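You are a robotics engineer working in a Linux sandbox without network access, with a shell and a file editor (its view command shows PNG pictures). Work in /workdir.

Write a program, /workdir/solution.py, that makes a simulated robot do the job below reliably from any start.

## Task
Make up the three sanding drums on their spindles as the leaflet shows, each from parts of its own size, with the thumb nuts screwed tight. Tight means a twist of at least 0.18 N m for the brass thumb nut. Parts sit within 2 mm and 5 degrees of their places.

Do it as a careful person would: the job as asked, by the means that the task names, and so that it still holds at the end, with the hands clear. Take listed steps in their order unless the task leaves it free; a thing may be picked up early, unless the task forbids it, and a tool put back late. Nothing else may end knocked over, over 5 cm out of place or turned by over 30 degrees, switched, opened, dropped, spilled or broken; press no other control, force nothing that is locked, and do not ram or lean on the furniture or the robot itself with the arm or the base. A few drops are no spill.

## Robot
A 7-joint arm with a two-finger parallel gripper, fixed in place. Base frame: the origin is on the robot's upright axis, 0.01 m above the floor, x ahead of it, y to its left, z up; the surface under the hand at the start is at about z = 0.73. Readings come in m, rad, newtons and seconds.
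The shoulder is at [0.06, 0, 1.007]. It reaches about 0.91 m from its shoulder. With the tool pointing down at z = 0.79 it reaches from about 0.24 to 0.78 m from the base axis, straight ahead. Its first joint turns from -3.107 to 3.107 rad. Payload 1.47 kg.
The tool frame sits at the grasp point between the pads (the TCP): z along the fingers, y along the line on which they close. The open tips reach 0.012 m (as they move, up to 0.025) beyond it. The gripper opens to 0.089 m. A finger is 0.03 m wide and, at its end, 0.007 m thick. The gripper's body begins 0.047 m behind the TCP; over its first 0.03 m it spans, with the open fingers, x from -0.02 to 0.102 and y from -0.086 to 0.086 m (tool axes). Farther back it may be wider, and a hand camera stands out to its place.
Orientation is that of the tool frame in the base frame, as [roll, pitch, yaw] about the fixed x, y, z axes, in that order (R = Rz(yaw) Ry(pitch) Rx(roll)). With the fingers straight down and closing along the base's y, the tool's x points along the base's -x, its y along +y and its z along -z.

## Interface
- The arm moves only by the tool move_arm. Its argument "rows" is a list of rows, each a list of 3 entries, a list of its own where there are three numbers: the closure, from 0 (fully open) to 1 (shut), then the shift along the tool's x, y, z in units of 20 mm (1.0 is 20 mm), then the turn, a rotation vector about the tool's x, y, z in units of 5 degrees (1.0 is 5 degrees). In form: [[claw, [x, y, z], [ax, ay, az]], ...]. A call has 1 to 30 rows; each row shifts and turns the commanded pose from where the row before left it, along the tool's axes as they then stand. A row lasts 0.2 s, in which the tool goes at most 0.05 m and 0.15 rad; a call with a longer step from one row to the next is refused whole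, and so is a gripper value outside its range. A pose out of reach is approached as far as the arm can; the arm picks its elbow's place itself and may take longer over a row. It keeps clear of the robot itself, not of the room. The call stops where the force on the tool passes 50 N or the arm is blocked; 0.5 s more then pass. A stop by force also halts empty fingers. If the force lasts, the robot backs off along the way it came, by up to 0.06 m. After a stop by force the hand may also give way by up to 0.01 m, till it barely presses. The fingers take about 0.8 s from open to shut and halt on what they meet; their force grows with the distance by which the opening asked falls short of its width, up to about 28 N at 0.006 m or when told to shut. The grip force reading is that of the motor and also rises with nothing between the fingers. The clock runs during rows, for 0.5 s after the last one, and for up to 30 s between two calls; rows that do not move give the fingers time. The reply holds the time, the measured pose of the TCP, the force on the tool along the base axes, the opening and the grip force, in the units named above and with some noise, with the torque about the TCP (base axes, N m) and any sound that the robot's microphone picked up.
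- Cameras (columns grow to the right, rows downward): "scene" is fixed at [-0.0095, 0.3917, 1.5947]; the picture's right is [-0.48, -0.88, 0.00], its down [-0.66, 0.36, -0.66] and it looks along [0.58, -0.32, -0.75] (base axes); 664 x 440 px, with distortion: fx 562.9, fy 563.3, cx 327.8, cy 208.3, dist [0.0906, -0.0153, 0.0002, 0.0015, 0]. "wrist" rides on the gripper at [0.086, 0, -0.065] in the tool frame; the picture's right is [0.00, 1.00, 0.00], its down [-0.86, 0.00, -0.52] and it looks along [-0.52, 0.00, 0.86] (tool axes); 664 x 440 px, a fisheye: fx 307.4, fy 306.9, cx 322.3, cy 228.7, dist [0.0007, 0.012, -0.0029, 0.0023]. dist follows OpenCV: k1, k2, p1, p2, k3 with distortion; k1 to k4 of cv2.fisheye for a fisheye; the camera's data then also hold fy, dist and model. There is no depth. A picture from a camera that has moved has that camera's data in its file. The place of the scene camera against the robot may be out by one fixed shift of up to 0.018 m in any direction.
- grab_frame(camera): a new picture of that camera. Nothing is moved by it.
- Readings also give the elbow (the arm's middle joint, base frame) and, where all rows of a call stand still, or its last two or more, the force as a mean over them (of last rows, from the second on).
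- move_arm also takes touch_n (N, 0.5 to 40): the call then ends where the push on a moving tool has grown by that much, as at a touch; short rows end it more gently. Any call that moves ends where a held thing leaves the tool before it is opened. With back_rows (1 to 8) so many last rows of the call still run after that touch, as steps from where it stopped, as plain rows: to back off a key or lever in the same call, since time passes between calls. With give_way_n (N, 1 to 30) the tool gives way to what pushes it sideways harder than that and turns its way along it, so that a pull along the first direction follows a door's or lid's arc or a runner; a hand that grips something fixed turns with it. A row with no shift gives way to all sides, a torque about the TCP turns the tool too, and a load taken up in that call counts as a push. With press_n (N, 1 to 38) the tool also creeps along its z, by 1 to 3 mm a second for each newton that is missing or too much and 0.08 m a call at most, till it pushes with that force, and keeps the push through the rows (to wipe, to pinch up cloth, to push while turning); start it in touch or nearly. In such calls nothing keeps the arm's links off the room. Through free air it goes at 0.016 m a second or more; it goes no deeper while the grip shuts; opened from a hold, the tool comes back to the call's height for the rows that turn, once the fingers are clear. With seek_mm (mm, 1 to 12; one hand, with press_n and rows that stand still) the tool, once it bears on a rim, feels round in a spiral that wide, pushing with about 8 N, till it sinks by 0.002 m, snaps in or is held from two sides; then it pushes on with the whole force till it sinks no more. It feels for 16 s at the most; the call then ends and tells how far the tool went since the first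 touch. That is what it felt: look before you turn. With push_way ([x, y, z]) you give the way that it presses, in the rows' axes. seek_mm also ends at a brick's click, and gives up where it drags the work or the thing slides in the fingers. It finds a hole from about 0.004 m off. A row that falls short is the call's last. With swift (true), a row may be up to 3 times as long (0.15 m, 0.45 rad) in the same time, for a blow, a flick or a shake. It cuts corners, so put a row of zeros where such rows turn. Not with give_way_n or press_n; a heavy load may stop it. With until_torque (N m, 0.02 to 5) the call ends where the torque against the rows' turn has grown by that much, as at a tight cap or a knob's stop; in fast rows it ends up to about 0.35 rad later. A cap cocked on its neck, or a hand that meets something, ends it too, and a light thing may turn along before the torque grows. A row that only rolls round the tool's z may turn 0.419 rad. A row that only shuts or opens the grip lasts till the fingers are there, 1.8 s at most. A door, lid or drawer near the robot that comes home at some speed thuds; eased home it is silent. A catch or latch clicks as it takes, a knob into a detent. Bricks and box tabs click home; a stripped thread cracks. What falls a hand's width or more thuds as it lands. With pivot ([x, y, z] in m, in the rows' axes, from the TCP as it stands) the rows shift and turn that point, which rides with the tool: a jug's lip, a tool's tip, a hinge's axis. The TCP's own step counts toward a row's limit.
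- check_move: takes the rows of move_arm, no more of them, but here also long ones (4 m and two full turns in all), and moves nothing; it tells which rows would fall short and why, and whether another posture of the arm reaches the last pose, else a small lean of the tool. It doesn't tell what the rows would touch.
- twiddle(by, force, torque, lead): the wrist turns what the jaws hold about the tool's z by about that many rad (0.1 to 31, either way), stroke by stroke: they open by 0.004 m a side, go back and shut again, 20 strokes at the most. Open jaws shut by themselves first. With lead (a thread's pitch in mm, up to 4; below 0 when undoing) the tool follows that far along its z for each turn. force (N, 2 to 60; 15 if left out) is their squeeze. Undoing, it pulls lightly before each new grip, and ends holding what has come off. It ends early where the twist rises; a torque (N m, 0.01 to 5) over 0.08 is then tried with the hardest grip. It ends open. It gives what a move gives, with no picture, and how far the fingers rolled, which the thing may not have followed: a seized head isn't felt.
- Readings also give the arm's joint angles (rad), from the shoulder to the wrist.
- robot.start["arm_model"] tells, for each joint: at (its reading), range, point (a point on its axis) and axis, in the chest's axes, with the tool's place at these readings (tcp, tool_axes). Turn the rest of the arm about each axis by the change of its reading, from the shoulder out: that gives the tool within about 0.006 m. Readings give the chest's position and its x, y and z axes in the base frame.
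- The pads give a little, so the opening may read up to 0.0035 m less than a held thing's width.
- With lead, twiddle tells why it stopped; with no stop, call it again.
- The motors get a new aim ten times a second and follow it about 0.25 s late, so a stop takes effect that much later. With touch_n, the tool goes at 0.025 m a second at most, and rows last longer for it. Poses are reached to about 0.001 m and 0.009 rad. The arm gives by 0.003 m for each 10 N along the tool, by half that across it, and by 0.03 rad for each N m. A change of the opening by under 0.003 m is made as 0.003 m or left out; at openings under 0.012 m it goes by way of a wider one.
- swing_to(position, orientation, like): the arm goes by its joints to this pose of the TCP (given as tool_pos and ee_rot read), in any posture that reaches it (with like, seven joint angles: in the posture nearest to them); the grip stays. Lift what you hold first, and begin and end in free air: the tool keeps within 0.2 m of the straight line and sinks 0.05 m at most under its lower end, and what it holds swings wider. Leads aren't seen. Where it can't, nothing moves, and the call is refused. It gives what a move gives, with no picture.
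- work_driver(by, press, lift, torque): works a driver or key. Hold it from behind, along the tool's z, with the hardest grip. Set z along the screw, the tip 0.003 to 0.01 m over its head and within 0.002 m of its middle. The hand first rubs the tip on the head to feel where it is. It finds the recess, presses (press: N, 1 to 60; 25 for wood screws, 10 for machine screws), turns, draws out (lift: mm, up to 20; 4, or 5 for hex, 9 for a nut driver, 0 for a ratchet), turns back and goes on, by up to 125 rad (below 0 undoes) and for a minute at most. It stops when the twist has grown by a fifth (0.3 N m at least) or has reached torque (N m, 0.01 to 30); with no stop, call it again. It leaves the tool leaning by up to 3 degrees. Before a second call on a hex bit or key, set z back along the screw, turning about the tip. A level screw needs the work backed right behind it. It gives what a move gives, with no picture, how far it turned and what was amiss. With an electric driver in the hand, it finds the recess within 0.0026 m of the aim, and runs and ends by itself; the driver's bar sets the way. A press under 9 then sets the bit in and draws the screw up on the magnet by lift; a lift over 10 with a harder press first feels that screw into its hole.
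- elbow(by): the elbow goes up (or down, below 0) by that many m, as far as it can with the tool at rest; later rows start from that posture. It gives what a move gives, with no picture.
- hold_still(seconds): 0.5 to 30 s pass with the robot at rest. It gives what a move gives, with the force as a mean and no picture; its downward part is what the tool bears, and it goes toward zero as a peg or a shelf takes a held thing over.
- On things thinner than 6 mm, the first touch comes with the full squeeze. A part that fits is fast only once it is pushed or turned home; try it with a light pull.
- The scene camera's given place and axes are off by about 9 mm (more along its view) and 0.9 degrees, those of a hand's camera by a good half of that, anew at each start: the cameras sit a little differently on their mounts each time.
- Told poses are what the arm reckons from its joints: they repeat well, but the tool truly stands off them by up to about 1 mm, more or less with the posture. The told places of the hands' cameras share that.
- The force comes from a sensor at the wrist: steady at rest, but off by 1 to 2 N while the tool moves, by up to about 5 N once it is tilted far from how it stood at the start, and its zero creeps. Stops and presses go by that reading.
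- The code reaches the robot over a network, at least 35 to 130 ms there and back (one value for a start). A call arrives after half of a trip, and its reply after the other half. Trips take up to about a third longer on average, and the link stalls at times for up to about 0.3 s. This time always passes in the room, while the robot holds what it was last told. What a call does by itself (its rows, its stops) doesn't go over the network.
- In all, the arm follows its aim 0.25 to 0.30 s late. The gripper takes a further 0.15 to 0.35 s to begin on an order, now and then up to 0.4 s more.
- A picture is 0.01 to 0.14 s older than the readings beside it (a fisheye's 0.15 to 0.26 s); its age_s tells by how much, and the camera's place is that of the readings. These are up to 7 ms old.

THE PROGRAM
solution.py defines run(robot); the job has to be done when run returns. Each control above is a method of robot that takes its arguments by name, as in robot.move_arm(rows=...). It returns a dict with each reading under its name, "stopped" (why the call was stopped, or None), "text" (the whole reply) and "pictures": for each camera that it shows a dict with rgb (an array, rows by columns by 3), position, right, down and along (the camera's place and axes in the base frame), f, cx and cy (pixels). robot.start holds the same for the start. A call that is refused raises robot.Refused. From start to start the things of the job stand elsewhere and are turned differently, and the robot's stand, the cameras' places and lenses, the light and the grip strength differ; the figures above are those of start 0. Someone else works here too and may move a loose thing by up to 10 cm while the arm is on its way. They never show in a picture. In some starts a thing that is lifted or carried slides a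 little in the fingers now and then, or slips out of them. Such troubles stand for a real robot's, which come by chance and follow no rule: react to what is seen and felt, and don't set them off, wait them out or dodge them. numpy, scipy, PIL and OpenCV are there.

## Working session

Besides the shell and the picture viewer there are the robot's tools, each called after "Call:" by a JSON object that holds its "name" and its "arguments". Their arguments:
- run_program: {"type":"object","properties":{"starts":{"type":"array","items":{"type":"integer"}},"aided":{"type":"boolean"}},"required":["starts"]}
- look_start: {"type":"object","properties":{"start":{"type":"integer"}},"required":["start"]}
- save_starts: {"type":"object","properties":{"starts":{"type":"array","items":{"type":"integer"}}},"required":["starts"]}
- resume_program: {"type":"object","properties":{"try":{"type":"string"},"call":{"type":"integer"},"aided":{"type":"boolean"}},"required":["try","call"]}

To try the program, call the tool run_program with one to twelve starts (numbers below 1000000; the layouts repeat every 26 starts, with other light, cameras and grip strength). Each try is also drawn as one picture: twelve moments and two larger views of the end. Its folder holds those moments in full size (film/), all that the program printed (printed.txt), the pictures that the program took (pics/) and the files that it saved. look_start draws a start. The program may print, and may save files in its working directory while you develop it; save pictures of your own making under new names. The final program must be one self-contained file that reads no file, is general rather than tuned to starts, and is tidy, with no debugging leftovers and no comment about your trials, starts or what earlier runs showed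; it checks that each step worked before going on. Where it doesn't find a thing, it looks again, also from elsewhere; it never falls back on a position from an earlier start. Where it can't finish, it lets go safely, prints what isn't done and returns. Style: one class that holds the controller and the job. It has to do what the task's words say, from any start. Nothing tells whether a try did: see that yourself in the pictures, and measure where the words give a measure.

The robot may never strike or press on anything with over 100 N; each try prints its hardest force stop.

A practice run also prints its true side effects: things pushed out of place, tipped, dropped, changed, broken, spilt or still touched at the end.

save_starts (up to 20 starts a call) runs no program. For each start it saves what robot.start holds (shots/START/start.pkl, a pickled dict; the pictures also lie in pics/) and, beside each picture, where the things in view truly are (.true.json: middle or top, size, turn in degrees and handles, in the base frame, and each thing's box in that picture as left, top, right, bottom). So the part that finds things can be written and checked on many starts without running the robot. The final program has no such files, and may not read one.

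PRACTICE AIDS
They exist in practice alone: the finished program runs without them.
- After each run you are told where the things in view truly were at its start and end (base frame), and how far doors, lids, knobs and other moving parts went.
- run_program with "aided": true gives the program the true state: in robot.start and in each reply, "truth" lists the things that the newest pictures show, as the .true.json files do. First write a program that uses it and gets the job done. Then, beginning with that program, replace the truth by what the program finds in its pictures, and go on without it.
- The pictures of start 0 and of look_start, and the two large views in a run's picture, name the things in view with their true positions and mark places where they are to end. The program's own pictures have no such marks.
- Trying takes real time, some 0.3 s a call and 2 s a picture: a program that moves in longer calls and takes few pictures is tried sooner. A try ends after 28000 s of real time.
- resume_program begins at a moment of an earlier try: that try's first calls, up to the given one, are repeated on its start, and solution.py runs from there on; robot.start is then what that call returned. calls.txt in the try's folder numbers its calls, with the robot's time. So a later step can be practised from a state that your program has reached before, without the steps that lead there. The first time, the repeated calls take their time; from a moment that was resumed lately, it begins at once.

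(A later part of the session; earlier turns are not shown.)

```bash
cd /workdir && cat src/g_job.py
```

```text
class DrumJob:
    """The controller of the arm and the job that it does."""

    def __init__(self, robot):
        self.robot = robot
        self.claw = 0.0
        self.mount = np.zeros(6)
        self.lens = self.board = self.table = self.cruise = self.fixtures = None
        self.clutter = np.zeros((0, 3))
        self.loose, self.fitted, self.rechecked = [], [], []
        self.held = None
        self.read(robot.start)

    # Moving

    def read(self, reply):
        self.p = np.array(reply["tool_pos"], float)
        self.axes = Rotation.from_euler("xyz", reply["ee_rot"]).as_matrix()
        self.opening, self.joints = reply["opening"], reply["joint angles"]
        return reply

    def follow(self, poses, **options):
        """Move through the poses; tells whether the arm got to the last one without a stop."""
        for k in range(0, len(poses), 28):
            rows, p, axes = [], self.p, self.axes
            for next_p, next_axes in poses[k:k + 28]:
                swivel = Rotation.from_matrix(axes.T @ next_axes).as_rotvec(degrees=True)
                rows.append([self.claw, (axes.T @ (next_p - p) / 0.02).tolist(), (swivel / 5).tolist()])
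                p, axes = next_p, next_axes
            reply = self.read(self.robot.move_arm(rows=rows + [[self.claw] + STILL] * 2, **options))
            if reply["stopped"] or np.linalg.norm(self.p - p) > 0.012 or np.trace(axes.T @ self.axes) < 2.99:
                return False
        return True

    def slide(self, p, axes=None, step=0.02, **options):
        """Move in a straight line."""
        swivel = np.zeros(3) if axes is None else Rotation.from_matrix(axes @ self.axes.T).as_rotvec()
        n = max(round(np.linalg.norm(p - self.p) / step), int(np.linalg.norm(swivel) / 0.12) + 1)
        return self.follow([(self.p + (p - self.p) * t, turn(swivel * t) @ self.axes)
                            for t in np.arange(1, n + 1) / n], **options)

    def lower(self, p, axes, stages=(0.004, 0.0)):
        """Go down in stages that each mend the last one's error; ends at a touch."""
        return all(self.slide(p + rest * UP, axes, step=0.005, touch_n=5) for rest in stages)

    def rise(self):
        if self.p[2] > self.cruise - 0.005:
            return True
        top = above(self.p, self.axes, self.cruise)
        return self.slide(self.p + min(0.012, top[2] - self.p[2]) * UP, step=0.006) and self.slide(top)

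    def right_elbow(self):
        """Bring the elbow back up if it has drifted aside."""
        if abs(self.joints[2]) > (0.9 if self.held else 0.45):
            with suppress(self.robot.Refused):
                self.read(self.robot.elbow(by=0.2))

    def travel(self, p, axes, lane=1.0):
        """Swing over to a pose, no farther out than `lane` on the way."""
        self.right_elbow()
        stops = [(self.p, self.axes)]
        if abs(bearing(p) - bearing(self.p)) > 0.02 or np.trace(axes.T @ self.axes) < 2.99:
            stops += [(polar(bearing(q), lane, q[2]), a) for q, a in (stops[0], (p, axes)) if radius(q) > lane]
        stops.append((p, axes))
        return all(self.follow(arc(*leg, 0.02 if self.held else 0.028)) for leg in zip(stops, stops[1:]))

    def go_over(self, p, axes, behind=0.09):
        """Rise and go to the cruising height over a pose, keeping in front of the leaflet."""
        return self.rise() and self.travel(above(p, axes, self.cruise), axes, radius(self.board) + behind)

    def grip(self, opening):
        self.claw = float(np.clip(1 - opening / FULL_OPENING, 0, 1))
        self.read(self.robot.move_arm(rows=[[self.claw] + STILL] * 2))

    def release(self):
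        self.grip(self.held.width + 0.012)
        self.held = None

    # Looking

    def look(self):
        self.read(self.robot.hold_still(seconds=0.5))
        picture = self.robot.grab_frame(camera="wrist")["pictures"]["wrist"]
        view = make_view(picture, self.p, self.axes, self.opening, self.mount, 20)
        if self.lens:
            self.correct(view)
        return view

    def correct(self, view):
        """Give a picture the calibrated camera pose and the tool pose that goes with it."""
        view.tool_axes = view.told_axes @ self.lens.axes.T
        view.tool_p = view.told_p - view.tool_axes @ self.lens.p
        aim_view(view, self.mount)
        mask_hand(view, 1)

    def look_from(self, angle, r, z=1.05):
        lane = 1.0 if self.board is None or self.p[2] > 1.0 else radius(self.board) + 0.14
        self.travel(polar(angle, r, z), attitude(angle, 0.35), lane)
        return self.look()

    def find_board(self):
        angle = bearing(self.p)
        with suppress(self.robot.Refused):
            self.read(self.robot.swing_to(
                position=polar(angle, 0.45, 1.12).tolist(),
                orientation=Rotation.from_matrix(attitude(angle, 0.35)).as_euler("xyz").tolist(),
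                like=[float(angle), -0.3, 0.0, 2.0, 0.0, 1.0, 0.0]))
        for angle in (-0.15, -0.85, 0.55, -1.5, 1.2):
            score, pose = spot_board(self.look_from(angle, 0.5, 1.12), 0.762)
            if score > 0.55 and radius(pose) < 0.72:
                view = self.look_from(bearing(pose), radius(pose))
                score, pose = spot_board(view, 0.762)
                if score > 0.65:
                    return view, pose
        raise RuntimeError("the board with the spindles was not found")

    def survey(self, middle):
        return [self.look_from(middle + angle, r) for angle, r in (
            (-0.25, 0.42), (-0.75, 0.42), (-0.62, 0.66), (-0.32, 0.66), (0.0, 0.64),
            (0.32, 0.66), (0.62, 0.66), (0.75, 0.42), (0.25, 0.42))]

    def look_around(self, place):
        """Four pictures from close by."""
        far = np.clip(radius(place) + 0.02, 0.44, min(0.70, radius(self.board) + 0.13))
        return [self.look_from(bearing(place) + aside / far, far - back, self.table + 0.2)
                for aside, back in ((-0.08, 0.14), (-0.08, 0.0), (0.08, 0.0), (0.08, 0.14))]

    def measure_board(self):
        """Find the board and calibrate the hand's camera on it; gives pictures of the whole bench."""
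        for _ in range(3):
            view, pose = self.find_board()
            views = [view] + self.survey(bearing(pose))
            for side in (-2.6, -1.6, -0.8, 0.0, 0.8, 1.6, 2.6):
                self.travel(pose[:3] + 0.135 * UP, attitude(bearing(pose) + side))
                views.append(self.look())
            pose, mount, agreement = calibrate(views, pose)
            if agreement > 0.58:
                break
        else:
            raise RuntimeError("the board could not be measured")
        self.board, self.mount, self.cruise = pose, mount, pose[2] + 0.138
        self.lens = Record(
            p=np.mean([(v.told_p - v.tool_p) @ v.tool_axes for v in views], 0),
            axes=Rotation.from_matrix([v.tool_axes.T @ v.told_axes for v in views]).mean().as_matrix())
        self.feel_board()
        self.table = self.board[2] - BOARD_HEIGHT
        for view in views:
            self.correct(view)
        return views

    def feel_board(self):
        """Touch the board lightly between two spindles, since pictures tell its height least well."""
        self.grip(0.02)
        p, axes = self.on_board(np.mean(SPINDLE_X[:2]), 0, tip_reach(self.opening)), attitude(self.board[3] + np.pi)
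        if self.go_over(p, axes) and self.lower(p, axes, [0.008]):
            arrived = [self.slide(p - 0.008 * UP, axes, step=0.0022, touch_n=3) for _ in range(2)]
            if not any(arrived):
                self.board[2] += self.p[2] - p[2]
                self.mount[:3] -= (self.p[2] - p[2]) * self.lens.axes[2]
        self.rise()

    def map_bench(self):
        """Find the board, the parts, and all else that stands around them."""
        views = self.measure_board()
        rail, leaflet = (find(views, np.append(self.on_board(0, y, -BOARD_HEIGHT), self.board[3]))
                         for find, y in ((find_rail, 0.10), (find_leaflet, 0.19)))
        self.fixtures = [board_points(self.board), rail_points(rail), leaflet_points(leaflet)]
        for kind in STEPS:
            on_table, on_rail = self.resting_places(kind, self.board[:3], 0.56)[:2]
            matches = self.candidates(views, kind, [on_rail if kind.name == "washer" else on_table], [UP[None]])
            self.loose.append(matches[0] if matches else Record(kind=kind, centre=self.board[:3], axis=UP, score=0))
        for part in self.loose:
            if part.score < SURE:
                self.search(part)
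        self.clutter = clutter_points(views, self.board, self.fixtures + [part_points(part) for part in self.loose])

    def on_board(self, x, y, z):
        origin, axes = board_frame(self.board)
        return origin + axes @ [x, y, z]

    def from_board(self, p):
        origin, axes = board_frame(self.board)
        return (p - origin) @ axes

    def floor_under(self, part):
        raised = part.centre[2] - middle_height(part.kind, part.axis) > self.board[2] - 0.004
        return self.board[2] if raised else self.table

    def seat_of(self, kind):
        return self.on_board(kind.spindle, 0, kind.seat + kind.collar + kind.h / 2)

    def known_besides(self, *kinds):
        return [part for part in self.loose + self.fitted
                if part.score >= SURE and not any(part.kind is kind for kind in kinds)]

    def obstacles(self, part, *ignored):
        parts = self.known_besides(part.kind, *[other.kind for other in ignored])
        clutter = self.clutter if self.held else self.clutter[apart(self.clutter, part_points(part))]
        return np.concatenate(self.fixtures + [clutter] + [part_points(other) for other in parts])

    def resting_places(self, kind, middle, half):
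        """Groups of spots round `middle` where a part may lie: on the table, rail, board, parts and spindles."""
        board, rail, leaflet = self.fixtures
        grid = plane_grid(middle * [1, 1, 0], half, 0.004).reshape(-1, 3)
        x, y, _ = self.from_board(grid).T
        grid = grid[(np.abs(y) < 0.38) & (level_gap(grid, leaflet) > 0.008) & ((y < 0.28) | (np.abs(x) > 0.15))]
        groups = [grid + self.table * UP,
                  grid[level_gap(grid, rail) < 0.012] + (self.table + RAIL_HEIGHT) * UP,
                  grid[level_gap(grid, board) < 0.008] + self.board[2] * UP]
        for other in self.known_besides(kind):
            on_top = level_gap(grid, other.centre[None]) < other.kind.r
            groups.append(grid[on_top] + part_points(other)[:, 2].max() * UP)
        for height in np.arange(kind.seat % THREAD_LENGTH, SPINDLE_HEIGHT, THREAD_LENGTH):
            groups.append(np.array([self.on_board(x, 0, height) for x in SPINDLE_X]))
        return groups

    def candidates(self, views, kind, places, postures):
        """Matches for a kind of part, best first, that are not some other known part."""
        alike, matches = [other for other in self.known_besides(kind) if other.kind.stuff == kind.stuff], []
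        for axes in postures:
            for spots in places:
                matches += [m for m in search_part(views, kind, spots + middle_height(kind, axes[0]) * UP, axes, 5)
                            if all(np.linalg.norm(m.centre - other.centre) > other.kind.r for other in alike)]
            if any(self.trust(m) > CERTAIN for m in matches):
                break
        return sorted(matches, key=self.trust, reverse=True)

    def trust(self, match):
        """A match counts for less if it leans, or lies where something strange stood from the first."""
        strange = np.linalg.norm((self.clutter - match.centre)[:, :2], axis=1).min(initial=1) < 0.008
        return match.score - 0.08 * leans(match.axis) - 0.2 * strange

    def search(self, part):
        """Look for a part that is not where it was thought to be: close by, then all over the bench."""
        def matches(middle, half):
            return self.candidates(views, kind, self.resting_places(kind, middle, half), postures(kind))

        kind, places, part.score = part.kind, [part.centre], 0
        self.rise()
        self.grip(FULL_OPENING)
        for sweep, enough in ((None, 1.15 * SURE), (0.0, 1.1 * SURE), (0.12, SURE), (-0.12, 0.85 * SURE)):
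            if sweep is not None:
                views = self.survey(bearing(self.board) + sweep)
                places = distinct([m.centre for m in matches(self.board[:3], 0.6)], 0.08)[:3]
            for place in places:
                views = self.look_around(place)
                best = max([settle(views, m) for m in matches(place, 0.2)[:6]] + [part], key=self.trust)
                if self.trust(best) >= enough:
                    vars(part).update(vars(best), score=max(best.score, SURE))
                    return True
        return False

    def missing_near(self, view, part):
        """The loose parts around this one that the picture should show and does not."""
        missing = []
        for other in self.loose:
            if other is not part and other.score >= SURE and np.linalg.norm(other.centre - part.centre) < 0.2:
                (colour,), (weight,) = colour_score(view, other.kind, other.centre[None], other.axis[None])
                if weight > 0.9 and colour < 0.08 and other.kind.name != "washer":
                    missing.append(other)
        return missing

    # Taking and setting down

    def holding(self):
        return -0.0036 < self.opening - self.held.width < 0.002

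    def pick(self, part, grasp):
        """From over a part, go down and take it up; tells whether it came along."""
        planned = part.centre
        gap = grasp.p[2] + lowest_tip(grasp.axes, grasp.opening)[2] - part_points(part)[:, 2].max()
        if not (self.lower(grasp.p, grasp.axes, [0.013 - gap]) and confirm(self.look(), part)):
            return False
        flat = part.centre[2] - self.floor_under(part) < 0.003  # the tips must brush the floor to catch it
        target = grasp.p + part.centre - planned - 0.0033 * flat * UP
        self.lower(target, grasp.axes, (0.007, 0.0035, 0.0))
        if np.linalg.norm(self.p - target) > 0.0035 + part.kind.h / 12 + 0.0012 * flat:
            return False
        self.grip(grasp.width - (0.005 if part.kind.name == "sleeve" else 0.008))
        view = self.look()
        self.held = Record(part=part, width=grasp.width, axis=part.axis @ view.tool_axes,
                           centre=(part.centre - view.tool_p) @ view.tool_axes * [1, 0, 1])
        if self.holding() and self.rise() and self.holding():
            return True
        self.release()
        return False

    def free_spot(self, tilt, away_from):
        """A hand pose that lays the held part on bare table, where it can be taken in a better way."""
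        kind, points = self.held.part.kind, self.obstacles(self.held.part)
        spots = block_points(self.board, spread(-0.39, 0.39, 0.015), spread(-0.21, 0.09, 0.015), [-BOARD_HEIGHT])
        room = level_gap(spots, points) - max(kind.r, kind.h / 2)
        merit = np.minimum(room, 0.045) - 0.05 * np.abs(np.linalg.norm((spots - self.p)[:, :2], axis=1) - away_from)
        for spot in spots[[k for k in np.argsort(-merit) if room[k] > 0.015 and 0.36 < radius(spots[k]) < 0.68]]:
            for swivel in (0.0, 0.5, -0.5, 1.0, -1.0, 1.5, -1.5):
                axes = attitude(bearing(spot) + swivel, tilt)
                rest = at_rest(kind, spot, axes @ self.held.axis)
                p = rest.centre - axes @ self.held.centre
                p[2] = max(p[2], self.table - lowest_tip(axes, self.opening)[2])
                if in_reach(p, axes) and stretch(p, axes) > 0.3 and way_down(
                        points, p, axes, self.opening + 0.014, self.cruise, 0.01) > 0.01:
                    again = plan_grasp(rest, points, self.table, self.cruise, self.board[3])
                    if again and again.gap > 0.006 and (again.square or again.lean):
                        return p, axes
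        raise RuntimeError("there is no free place to set a part down")

    def set_down(self, tilt, away_from=0.0):
        part = self.held.part
        p, axes = self.free_spot(tilt, away_from)
        if self.go_over(p, axes) and self.lower(p, axes, [0.01]):
            self.slide(p - 0.012 * UP, axes, step=0.0022, touch_n=3)
        spot = np.append((self.p + self.axes @ self.held.centre)[:2], self.table)
        vars(part).update(vars(at_rest(part.kind, spot, self.axes @ self.held.axis)), score=SURE * self.holding())
        self.release()

    def fetch(self, part, failed, clearing=False):
        """Tells whether the part is now held square in the upright hand; else it is a step nearer to that."""
        def plan(*ignored):
            return plan_grasp(part, self.obstacles(part, *ignored), self.floor_under(part), self.cruise,
                              self.board[3], [axes for place, axes in failed if np.linalg.norm(place - part.centre) < 0.005])

        grasp = plan()
        if not clearing and (not grasp or grasp.gap < 0.001):
            for other in sorted(self.loose, key=lambda o: np.linalg.norm(o.centre - part.centre))[1:4]:
                freed = plan(other)
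                if freed and freed.gap > 0.002:
                    return self.fetch(other, failed, clearing=True)
        if not grasp or grasp.gap < -0.004:
            raise RuntimeError(f"the hand cannot get at the {part.kind.size} {part.kind.name}")
        planned = part.centre
        arrived = self.go_over(grasp.p, grasp.axes)
        self.grip(grasp.opening)
        view = self.look()
        for other in self.missing_near(view, part):
            if not any(other is checked for checked in self.rechecked):
                self.rechecked.append(other)
                self.search(other)
                return False
        there = arrived and confirm(view, part)
        grasp.p = grasp.p + part.centre - planned
        if not (there and self.pick(part, grasp)):
            failed.append((planned, grasp.axes))
            part.score = 0
        elif clearing or not grasp.square:
            self.set_down(grasp.tilt + grasp.lean, 0.25 * clearing)
        if clearing and part.score < SURE:
            self.search(part)
        return self.held is not None

    # Fitting

    def push_down(self, target, axes):
        """Lower the held part to the target; where it bears on a rim, feel for the hole."""
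        firm = 5 if self.held.part.kind.name == "sleeve" else 8
        for force, seek in ((4, 0), (firm, 0), (firm, 0), (firm, 4)):
            if seek:
                self.read(self.robot.move_arm(rows=[[self.claw] + STILL] * 10, press_n=firm, seek_mm=seek))
                target = np.append(self.p[:2], target[2])
            self.slide(target, axes, step=0.0022, touch_n=force)
            if not self.holding() or self.p[2] < target[2] + 0.007:
                return True
        return False

    def thread_on(self, kind):
        """Carry the held part to its spindle and lower it there; tells whether it is ready to be let go."""
        axes, held = self.work_attitude(), self.held
        tip = self.on_board(kind.spindle, 0, SPINDLE_HEIGHT + kind.collar + kind.h / 2)
        x, y, _ = self.from_board(self.p)
        lane = 0.09 if y > 0.04 and abs(x) < 0.2 else -0.11
        if not (self.go_over(tip - axes @ held.centre, axes, lane)
                and self.lower(tip - axes @ held.centre, axes, (0.014, 0.010))):
            return False
        held.centre, held.axis = pose_in_hand(self.look(), kind, held.centre, held.axis)
        if abs(held.axis[0]) > 0.09:
            return False
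        entry = tip - axes @ held.centre
        target = entry + (kind.seat + THREAD_LENGTH * (kind.name == "nut") - SPINDLE_HEIGHT - 0.003) * UP
        target[2] = max(target[2], self.board[2] + 0.0015 + max(SPINDLE_HEIGHT - PALM_DEPTH,
                                                                kind.seat + tip_reach(self.opening)))
        self.lower(entry, axes, (0.006, 0.003))
        return self.holding() and self.push_down(target, axes)

    def work_attitude(self):
        """At the spindles the hand stands aslant to their row, clear of the neighbours."""
        return attitude(self.board[3] + 0.75 * np.pi)

    def twirl(self, kind, by, torque):
        """Turn the nut on a spindle, then open the hand and unwind the wrist."""
        place = self.on_board(kind.spindle, 0, kind.seat + 0.0075 + tip_reach(2 * kind.r))
        self.right_elbow()
        self.lower(place, attitude(np.arctan2(self.axes[1, 0], self.axes[0, 0])), (0.007, 0.0035, 0.0))
        self.read(self.robot.twiddle(by=by, force=30, torque=torque, lead=np.sign(by) * THREAD_PITCH_MM))
        self.grip(2 * kind.r + 0.014)
        self.follow([(self.p, self.axes @ turn([0, 0, (-1.0 - self.joints[6]) * k / 28])) for k in range(1, 29)])

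    def try_twist(self, kind):
        """Turn the nut on in small steps with the hardest grip; gives the greatest twist that it bore."""
        zero, twist = np.mean([self.robot.hold_still(seconds=0.5)["moment"][2] for _ in range(3)]), 0.0
        self.grip(0.0)
        for _ in range(28):
            reply = self.read(self.robot.move_arm(rows=[[self.claw, [0, 0, 0], [0, 0, 0.5]]]))
            twist = max(twist, reply["moment"][2] - zero)
            if twist >= TWIST_ASKED:
                break
        self.grip(2 * kind.r + 0.014)
        return twist

    def tighten(self, kind):
        """Run the nut down its thread; tells whether it then bears more than the twist needed."""
        self.go_over(self.seat_of(kind), self.work_attitude())
        self.grip(2 * kind.r + 0.014)
        for _ in range(2):
            self.twirl(kind, 15.6, TWIST_ASKED)
        for margin in (0.04, 0.04, 0.02, 0.01, 0.01):
            self.twirl(kind, 15.6, TWIST_ASKED)
            if self.try_twist(kind) >= TWIST_NEEDED + margin:
                return True
        return False

    def check_place(self, part, height=0.0):
        """Look from over the spindle, from one side or another, whether the part is that high over its seat."""
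        place = self.seat_of(part.kind) + height * UP
        for swivel in (0.0, -np.pi / 2):
            self.go_over(place, turn([0, 0, swivel]) @ self.work_attitude())
            seen = Record(kind=part.kind, centre=place, axis=UP)
            there = confirm(self.look(), seen) and np.linalg.norm(seen.centre - place) < 0.0022
            part.centre, part.axis, part.score = place, UP, SURE * there
            if there:
                return

    def fit(self, part):
        """Bring one part to its place, starting over from wherever a failed attempt leaves it."""
        kind, failed, self.rechecked = part.kind, [], []
        nut, tight = kind.name == "nut", False
        for _ in range(20):
            if part.score < SURE and not self.search(part):
                raise RuntimeError(f"the {kind.size} {kind.name} was not found")
            *aside, height = part.centre - self.seat_of(kind)
            threaded = np.hypot(*aside) < 0.0025 and part.axis[2] > 0.99
            if threaded and height < 0.002 and (tight or not nut):
                self.loose = [other for other in self.loose if other is not part]
                self.fitted.append(part)
                return
            if threaded and nut and height < THREAD_LENGTH + 0.003:
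                if tight:
                    self.twirl(kind, -12, 2 * TWIST_ASKED)
                tight = self.tighten(kind)
                self.check_place(part)
            elif self.fetch(part, failed):
                tight, arrived = False, self.thread_on(kind)
                if self.holding() and not arrived:
                    self.set_down(0.0)
                    continue
                self.release()
                part.centre, part.score = self.p, 0
                if arrived:
                    self.check_place(part, THREAD_LENGTH * nut)
        raise RuntimeError(f"the {kind.size} {kind.name} could not be fitted")

    def stand_clear(self):
        """Put down whatever is still held, and draw the hand back from the work."""
        if self.held:
            self.slide(np.append(self.p[:2], self.table), step=0.004, touch_n=3)
            self.release()
        if self.cruise and self.rise():
            self.travel(polar(bearing(self.p), 0.42, 1.05), attitude(bearing(self.p)), radius(self.board))

    def run(self):
        try:
            self.map_bench()
            for part in list(self.loose):
                self.fit(part)
        except (RuntimeError, self.robot.Refused) as trouble:
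            left = ", ".join(f"{kind.size} {kind.name}" for kind in STEPS[len(self.fitted):])
            print(f"Stopped: {trouble}. Not done: {left}.")
        with suppress(self.robot.Refused):
            self.stand_clear()


def run(robot):
    DrumJob(robot).run()
```

```bash
cd /workdir && cat src/a_geom.py src/a_geom2.py src/b_vision.py src/c_board.py src/d_like.py
```

```text
"""Makes up three sanding drums: flanges, rubber drums, sleeves, washers, thumb nuts."""
from contextlib import suppress
from types import SimpleNamespace as Record

import cv2
import numpy as np
from scipy import ndimage
from scipy.spatial import cKDTree
from scipy.spatial.transform import Rotation

UP = np.array([0.0, 0.0, 1.0])
SHOULDER = np.array([0.06, 0.0, 1.007])
FULL_OPENING, PALM_DEPTH = 0.0889, 0.047
STILL = [[0, 0, 0], [0, 0, 0]]
SURE, CERTAIN = 1.05, 1.5  # scores of edges plus colour: a match is believed, and no better one is sought


def turn(vector):
    return Rotation.from_rotvec(vector).as_matrix()


def wrap(angle):
    return (angle + np.pi) % (2 * np.pi) - np.pi


def unit(v):
    return v / (np.linalg.norm(v, axis=-1, keepdims=True) + 1e-12)


def bearing(p):
    return np.arctan2(p[1] - SHOULDER[1], p[0] - SHOULDER[0])


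def radius(p):
    return np.hypot(p[1] - SHOULDER[1], p[0] - SHOULDER[0])


def polar(angle, r, z):
    return np.array([SHOULDER[0] + r * np.cos(angle), SHOULDER[1] + r * np.sin(angle), z])


def attitude(side, tilt=0.0):
    """Tool axes with the camera on the azimuth `side` and the fingers tilted that way."""
    return turn([0, 0, side]) @ turn([0, -tilt, 0]) @ np.diag([1.0, -1.0, -1.0])


def tip_reach(opening):
    """How far the finger tips, which swing on links, reach beyond the TCP."""
    return np.sqrt(0.055 ** 2 - (0.0355 - (FULL_OPENING - opening) / 2) ** 2) - 0.0296


def aim_view(view, mount):
    """Set a picture's camera pose from the told one and the camera's error on its mount."""
    view.p = view.told_p + view.told_axes @ mount[:3]
    view.axes = view.told_axes @ turn(mount[3:])


def project(view, points):
    q = (points - view.p) @ view.axes
    r = np.hypot(q[..., 0], q[..., 1]) + 1e-12
    t = np.arctan2(r, q[..., 2])
    k, t2 = view.dist, t * t
    bent = t * (1 + t2 * (k[0] + t2 * (k[1] + t2 * (k[2] + t2 * k[3]))))
    return q[..., :2] * (bent / r)[..., None] * view.focal + view.centre


def sample(image, uv, smooth=cv2.INTER_LINEAR):
    """The image's values at pixel positions of any array shape; zero outside it."""
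    flat = uv.reshape(-1, 2).astype(np.float32)
    padded = np.zeros((-(-len(flat) // 512) * 512 + 512, 2), np.float32)
    padded[:len(flat)] = flat
    out = cv2.remap(image, padded.reshape(-1, 512, 2), None, smooth)
    return out.reshape((-1,) + image.shape[2:])[:len(flat)].reshape(uv.shape[:-1] + image.shape[2:])


# The things of the job (m). The board's x runs from the small spindle to the large one, its y to the back.
BOARD_HALF, BOARD_MIDDLE, BOARD_HEIGHT = (0.1439, 0.0507), -0.0068, 0.022
LABEL_HALF, LABEL_MIDDLE = (0.1403, 0.008), -0.04515
SPINDLE_X, SPINDLE_RADIUS, SPINDLE_HEIGHT = (-0.095, -0.005, 0.090), 0.004, 0.0746
RAIL_HALF, RAIL_FOOT, RIDGE_HALF, RAIL_HEIGHT = (0.0985, 0.017), 0.004, 0.0055, 0.014
LEAFLET_HALF, LEAFLET_LENGTH, LEAFLET_DEPTH = 0.21, 0.297, 0.193
LEAFLET_SLOPE = np.array([0.0, 0.45, 0.893])
THREAD_PITCH_MM, THREAD_LENGTH, COLLAR_RADIUS = 1.25, 0.0075, 0.007
TWIST_NEEDED, TWIST_ASKED = 0.18, 0.26


def kinds(name, stuffs, radii, h, seat, bores=(0.0049,) * 3, bevel=0.0, collar=0.0):
    """The three sizes of a part: a bored cylinder whose underside ends `seat` above the board."""
    return [Record(name=name, size=size, spindle=x, stuff=stuff, r=r, h=h, seat=seat,
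                   bore=bore, bevel=bevel, collar=collar)
            for size, x, stuff, r, bore in zip(("small", "medium", "large"), SPINDLE_X, stuffs, radii, bores)]


STEPS = (kinds("flange", ["green"] * 3, (0.0156, 0.0221, 0.0286), 0.009, 0.0)
         + kinds("drum", ["rubber"] * 3, (0.0127, 0.0190, 0.0254), 0.046, 0.009, (0.0043,) * 3, bevel=0.0013)
         + kinds("sleeve", ("yellow", "red", "blue"), (0.0149, 0.0212, 0.0276), 0.045, 0.009,
                 (0.0133, 0.0196, 0.0260))
         + kinds("washer", ["steel"] * 3, (0.0103, 0.0166, 0.0230), 0.003, 0.055)
         + kinds("nut", ["yellow"] * 3, [0.0126] * 3, 0.0103, 0.058, collar=0.0047))


def hand_boxes(opening):
    """The hand as boxes in the tool frame: ((x0, x1), (y0, y1), (z0, z1)), fingers first."""
    t, y = tip_reach(opening), opening / 2
    finger = [((-0.015, 0.015), (y, y + 0.007), (t - 0.018, t)),
              ((-0.016, 0.016), (y, y + 0.013), (t - 0.042, t - 0.016)),
              ((-0.016, 0.016), (y, y + 0.024), (t - 0.052, t - 0.033)),
              ((-0.016, 0.016), (y, y + 0.035), (t - 0.062, t - 0.046)),
              ((-0.016, 0.016), (y, y + 0.045), (-0.100, t - 0.055))]
    other = [(x, (-b, -a), z) for x, (a, b), z in finger]
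    body = [((-0.021, 0.021), (-0.052, 0.052), (-0.080, -0.047)),
            ((-0.060, 0.042), (-0.058, 0.058), (-0.160, -0.080)),
            ((0.066, 0.108), (-0.021, 0.021), (-0.100, -0.055)),
            ((0.040, 0.080), (-0.010, 0.010), (-0.130, -0.085)),
            ((-0.045, 0.045), (-0.045, 0.045), (-0.300, -0.160))]
    return np.array(finger + other + body)


def mask_hand(view, margin):
    """Mark the pixels that lie in the lens's circle and are not hidden by the hand."""
    rows, cols = view.rgb.shape[:2]
    hidden = np.ones((rows, cols), np.uint8)
    cv2.circle(hidden, (cols // 2, rows // 2), cols // 2 - 6, 0, -1)
    hand = np.zeros_like(hidden)
    for box in hand_boxes(view.opening)[:11]:
        corners = np.stack(np.meshgrid(*[np.linspace(a, b, 3) for a, b in box]), -1).reshape(-1, 3)
        uv = project(view, view.tool_p + corners @ view.tool_axes.T)
        cv2.fillConvexPoly(hand, cv2.convexHull(np.round(uv).astype(np.int32)), 1)
    hidden |= cv2.dilate(hand, np.ones((2 * margin + 1, 2 * margin + 1), np.uint8))
    hidden[:3] = hidden[-3:] = 1
    view.clear = 1 - hidden


def circle(centre, u, v, r, angles):
    """Points on a circle with their tangents and outward directions, shape (n, 3, 3)."""
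    c, s = np.cos(angles)[:, None], np.sin(angles)[:, None]
    return np.stack([centre + r * (c * u + s * v), c * v - s * u, c * u + s * v], 1)


def line(a, b, outward, n):
    t = (np.arange(n)[:, None] + 0.5) / n
    return np.stack([a + t * (b - a), np.tile(unit(b - a), (n, 1)), np.tile(outward, (n, 1))], 1)


def rectangle(centre, u, v, half_u, half_v, n_u, n_v):
    sides = [line(centre + s * half_v * v - half_u * u, centre + s * half_v * v + half_u * u, s * v, n_u)
             for s in (-1, 1)]
    ends = [line(centre + s * half_u * u - half_v * v, centre + s * half_u * u + half_v * v, s * u, n_v)
            for s in (-1, 1)]
    return np.concatenate(sides + ends)


def image_normals(view, contour):
    """Where a contour lies in a picture, and its outward normals there."""
    points = contour[:, 0]
    uv = project(view, points)
    along = unit(project(view, points + 1e-4 * contour[:, 1]) - uv)
    normal = np.stack([-along[:, 1], along[:, 0]], -1)
    outward = project(view, points + 1e-4 * contour[:, 2]) - uv
    return uv, normal * np.where((normal * outward).sum(1) < 0, -1, 1)[:, None]


def find_edges(view, contour, reach, inside=None, rising=None):
    """Look across a contour for the sharpest change of colour, or fall of the map `inside`.

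    At the points for which `rising` holds a mix of red, green and blue, only its rise outward counts.
    Gives the edge pixels, the normals, which points are in view and which have an edge.
    """
    uv, normal = image_normals(view, contour)
    steps = np.arange(-reach - 1.0, reach + 1.01, 0.5)
    across = uv[:, None] + steps[:, None] * normal[:, None]
    seen = sample(view.clear, across, cv2.INTER_NEAREST).all(1)
    if inside is None:
        profile = sample(view.light, across, cv2.INTER_CUBIC)
        change = profile[:, 2:] - profile[:, :-2]
        grey = change.mean(2, keepdims=True)
        slope = np.linalg.norm(grey + 2.0 * (change - grey), axis=2)
        floor = 0.006 + 0.08 * profile.mean((1, 2))
        if rising is not None:
            slope = np.where(rising.any(1)[:, None], (change * rising[:, None]).sum(2), slope)
    else:
        profile = sample(inside, across)
        slope, floor = profile[:, :-2] - profile[:, 2:], 0.1
    best = slope.argmax(1)
    at = np.clip(best, 1, slope.shape[1] - 2)
    a, b, c = (slope[np.arange(len(at)), at + k] for k in (-1, 0, 1))
    shift = steps[at + 1] + 0.25 * (c - a) / np.maximum(2 * b - a - c, 1e-6)
    return uv + shift[:, None] * normal, normal, seen, seen & (best == at) & (b > floor)


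def ramp(x, low, high):
    return np.clip((x - low) / (high - low), 0, 1).astype(np.float32)


def table_colour(rgb):
    """The colour of the grey table: that of the most common tint in the picture."""
    pixels = cv2.blur(rgb, (5, 5))[::4, ::4].reshape(-1, 3).astype(np.float32)
    pixels = pixels[pixels.mean(1) > 0.6 * np.percentile(pixels.mean(1), 70)] + 1
    tint = np.log(pixels[:, [0, 2]] / pixels[:, 1:2])
    greyish = tint[:, 0] - tint[:, 1] < np.percentile(tint[:, 0] - tint[:, 1], 15) + 0.12
    return np.median(pixels[greyish], 0)


def make_view(picture, tool_p, tool_axes, opening, mount, margin):
    axes = np.array([picture["right"], picture["down"], picture["along"]], float).T
    view = Record(rgb=np.ascontiguousarray(picture["rgb"], np.uint8),
                  told_p=np.array(picture["position"], float),
                  told_axes=Rotation.from_matrix(axes).as_matrix(),
                  focal=np.array([picture["f"], picture["fy"]], float),
                  centre=np.array([picture["cx"], picture["cy"]], float),
                  dist=np.array(picture["dist"], float),
                  tool_p=tool_p, tool_axes=tool_axes, opening=opening, maps={})
    balanced = view.rgb.astype(np.float32) / table_colour(view.rgb)
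    view.tone = cv2.GaussianBlur(balanced, (0, 0), 0.7)
    view.light = cv2.GaussianBlur(balanced ** 2.2, (0, 0), 0.7)
    aim_view(view, mount)
    mask_hand(view, margin)
    return view


def robust_fit(residual, x, prior, sigma, scale, rounds=3):
    """Gauss-Newton on pixel residuals with soft rejection of outliers and a prior on x."""
    for _ in range(rounds):
        r = residual(x)
        jacobian = np.stack([(residual(x + step) - r) / 1e-6 for step in np.eye(len(x)) * 1e-6], 1)
        weight = 1 / (1 + (r / scale) ** 2) ** 2 / 0.5 ** 2
        normal = jacobian.T @ (jacobian * weight[:, None]) + np.diag(sigma ** -2.0)
        x = x - np.linalg.solve(normal, jacobian.T @ (weight * r) + (x - prior) / sigma ** 2)
    return x


def plane_grid(centre, half, step):
    """Points of a level square around `centre`; rows run along x and columns along y."""
    g = np.arange(-round(half / step), round(half / step) + 1) * step
    return centre + np.stack(np.meshgrid(g, g, [0.0], indexing="ij"), -1)[:, :, 0]


def board_frame(pose):
    """Origin (on top, in line with the spindles) and axes (x to the large end, y to the back)."""
    return np.array(pose[:3]), turn([0, 0, pose[3]])


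def wood_outline(eye):
    """The outline of the board's bare wood behind its label, in its own frame, as seen from `eye`."""
    x, y, _ = np.eye(3)
    front, back = LABEL_MIDDLE + LABEL_HALF[1], BOARD_MIDDLE + BOARD_HALF[1]
    outline = rectangle((front + back) / 2 * y, x, y, BOARD_HALF[0], (back - front) / 2, 16, 8)
    wall_shows = ((outline[:, 2] * (eye - outline[:, 0])).sum(1) > 0) & (outline[:, 2, 1] >= 0)
    outline[wall_shows, 0, 2] -= BOARD_HEIGHT
    return outline


def board_contour(eye):
    """Edges of the board in its own frame, as seen from `eye`: rim, label, screws, spindles."""
    x, y, z = np.eye(3)
    edges = [rectangle(BOARD_MIDDLE * y, x, y, *BOARD_HALF, 16, 8),
             rectangle(LABEL_MIDDLE * y, x, y, *LABEL_HALF, 24, 3)]
    angles = np.arange(10) * np.pi / 5
    edges += [circle(a * x + b * y, x, y, 0.0038, angles) for a in (-0.133, 0.133) for b in (0.0329, -0.0251)]
    for foot in np.outer(SPINDLE_X, x):
        across = np.cross(z, unit((eye - foot) * [1, 1, 0]))
        edges += [line(foot + s * SPINDLE_RADIUS + 0.006 * z, foot + s * SPINDLE_RADIUS + 0.072 * z, s, 12)
                  for s in (across, -across)]
        edges.append(circle(foot + SPINDLE_HEIGHT * z, x, y, 0.00295, angles))
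    return np.concatenate(edges)


def placed(contour, origin, axes):
    out = contour @ axes.T
    out[:, 0] += origin
    return out


def spot_board(view, height):
    """The best match of a wooden board with a label along its front: score and pose."""
    step = 0.004
    grid = plane_grid(np.array([view.p[0], view.p[1], height]), 0.5, step)
    uv = project(view, grid)
    wood = (2 * sample(likeness(view, "wood"), uv) - 1) * sample(view.clear, uv)
    patch = plane_grid(np.zeros(3), 0.18, step)
    best = (-1.0, None)
    for yaw in np.radians(np.arange(-200, 20, 2.0)):
        local = patch @ turn([0, 0, yaw])
        x, y = np.abs(local[..., 0]), local[..., 1]
        outside = np.maximum(x - BOARD_HALF[0], np.abs(y - BOARD_MIDDLE) - BOARD_HALF[1])
        top = (outside < 0) & (y > -0.037)
        around = (outside > 0) & (outside < 0.016) | (x < 0.14) & (np.abs(y + 0.045) < 0.008)
        kernel = (top / top.sum() - around / around.sum()).astype(np.float32) / 2
        score = cv2.filter2D(wood, -1, kernel, borderType=cv2.BORDER_CONSTANT)
        at = np.unravel_index(score.argmax(), score.shape)
        if score[at] > best[0]:
            best = (score[at], np.append(grid[at], yaw))
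    return best


def calibrate(views, pose):
    """Fit the board's pose and the camera's error on its mount to many pictures of the board.

    The fit goes from coarse to fine, and only at the last may each picture's place sway a little.
    """
    def residual(x):
        origin, axes = board_frame(x)
        errors = []
        for view, (points, uv, normal, _), sway in zip(views, found, x[10:].reshape(-1, 3)):
            aim_view(view, x[4:10])
            errors.append(((project(view, origin + sway + points @ axes.T) - uv) * normal).sum(1))
        return np.concatenate(errors)

    x = prior = np.concatenate([pose, np.zeros(6 + 3 * len(views))])
    for reach in (24, 16, 10, 6, 4, 4, 3, 2, 2):
        coarse, found = reach > 4, []
        origin, axes = board_frame(x)
        for view, sway in zip(views, x[10:].reshape(-1, 3)):
            aim_view(view, x[4:10])
            contour = (wood_outline if coarse else board_contour)((view.p - origin) @ axes)
            uv, normal, seen, good = find_edges(view, placed(contour, origin + sway, axes), reach,
                                                likeness(view, "wood") if coarse else None)
            found.append((contour[good, 0], uv[good], normal[good], seen.sum()))
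        sigma = [0.05, 0.05, 0.02, 0.2] + [0.006] * 3 + [0.01] * 3 + [2e-4 if reach < 4 else 1e-5] * (len(x) - 10)
        x = robust_fit(residual, x, prior, np.array(sigma), reach * (0.6 if coarse else 0.3))
    agreement = (np.abs(residual(x)) < 0.5).sum() / max(sum(f[3] for f in found), 1)
    return x[:4], x[4:10], agreement


def likeness(view, stuff):
    """A map from 0 to 1 of how much each pixel looks like that stuff."""
    if stuff not in view.maps:
        r, g, b = np.moveaxis(np.log(view.tone + 0.06), 2, 0)
        red, yellow, light = r - g, g - b, view.tone.mean(2)
        view.maps[stuff] = {
            "wood": lambda: ramp(red + yellow, 0.2, 0.35) * ramp(red, 0.0, 0.1),
            "green": lambda: ramp(-red, 0.07, 0.16) * ramp(yellow, -0.05, 0.03),
            "rubber": lambda: (ramp(light, 0.68, 0.42) * (0.5 + 0.5 * ramp(light, 0.5, 0.28))
                               * ramp(np.hypot(red - 0.03, yellow), 0.22, 0.13)),
            "yellow": lambda: ramp(yellow, 0.3, 0.42) * ramp(red, -0.08, 0.0),
            "red": lambda: ramp(red, 0.27, 0.38) * ramp(red - yellow, 0.05, 0.15),
            "blue": lambda: ramp(-red - yellow, 0.12, 0.24) * ramp(-yellow, 0.04, 0.12),
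            "steel": lambda: ramp(-yellow, 0.015, 0.045) * ramp(light, 0.5, 0.65),
            "paper": lambda: ramp(light, 1.05, 1.25) * ramp(np.hypot(red, yellow), 0.16, 0.1),
            "table": lambda: ramp(np.hypot(red, yellow), 0.07, 0.04) * ramp(light, 0.55, 0.7),
            "mirror": lambda: ramp(np.hypot(red, yellow), 0.28, 0.18) * ramp(light, 0.3, 0.45),
            "hole": lambda: ramp(cv2.cornerMinEigenVal(g, 11), 0.0002, 0.0008),
        }[stuff]()
    return view.maps[stuff]


def ring_score(view, rings):
    """For rings of points: how well edges of any colour bend along them."""
    if "edges" not in view.maps:
        square = ((cv2.Sobel(view.tone, -1, 1, 0) + 1j * cv2.Sobel(view.tone, -1, 0, 1)) ** 2).mean(2)
        soft = cv2.GaussianBlur(np.dstack([square.real, square.imag, np.abs(square)]), (0, 0), 1.3)
        view.maps["edges"] = soft[..., :2] / (soft[..., 2:] + 0.004)
    uv = project(view, rings)
    along = (unit(np.roll(uv, 1, 1) - np.roll(uv, -1, 1)) @ [1, 1j]) ** 2
    return (sample(view.maps["edges"], uv) @ [1, -1j] * (along.mean(1, keepdims=True) - along)).real.mean(1)
```

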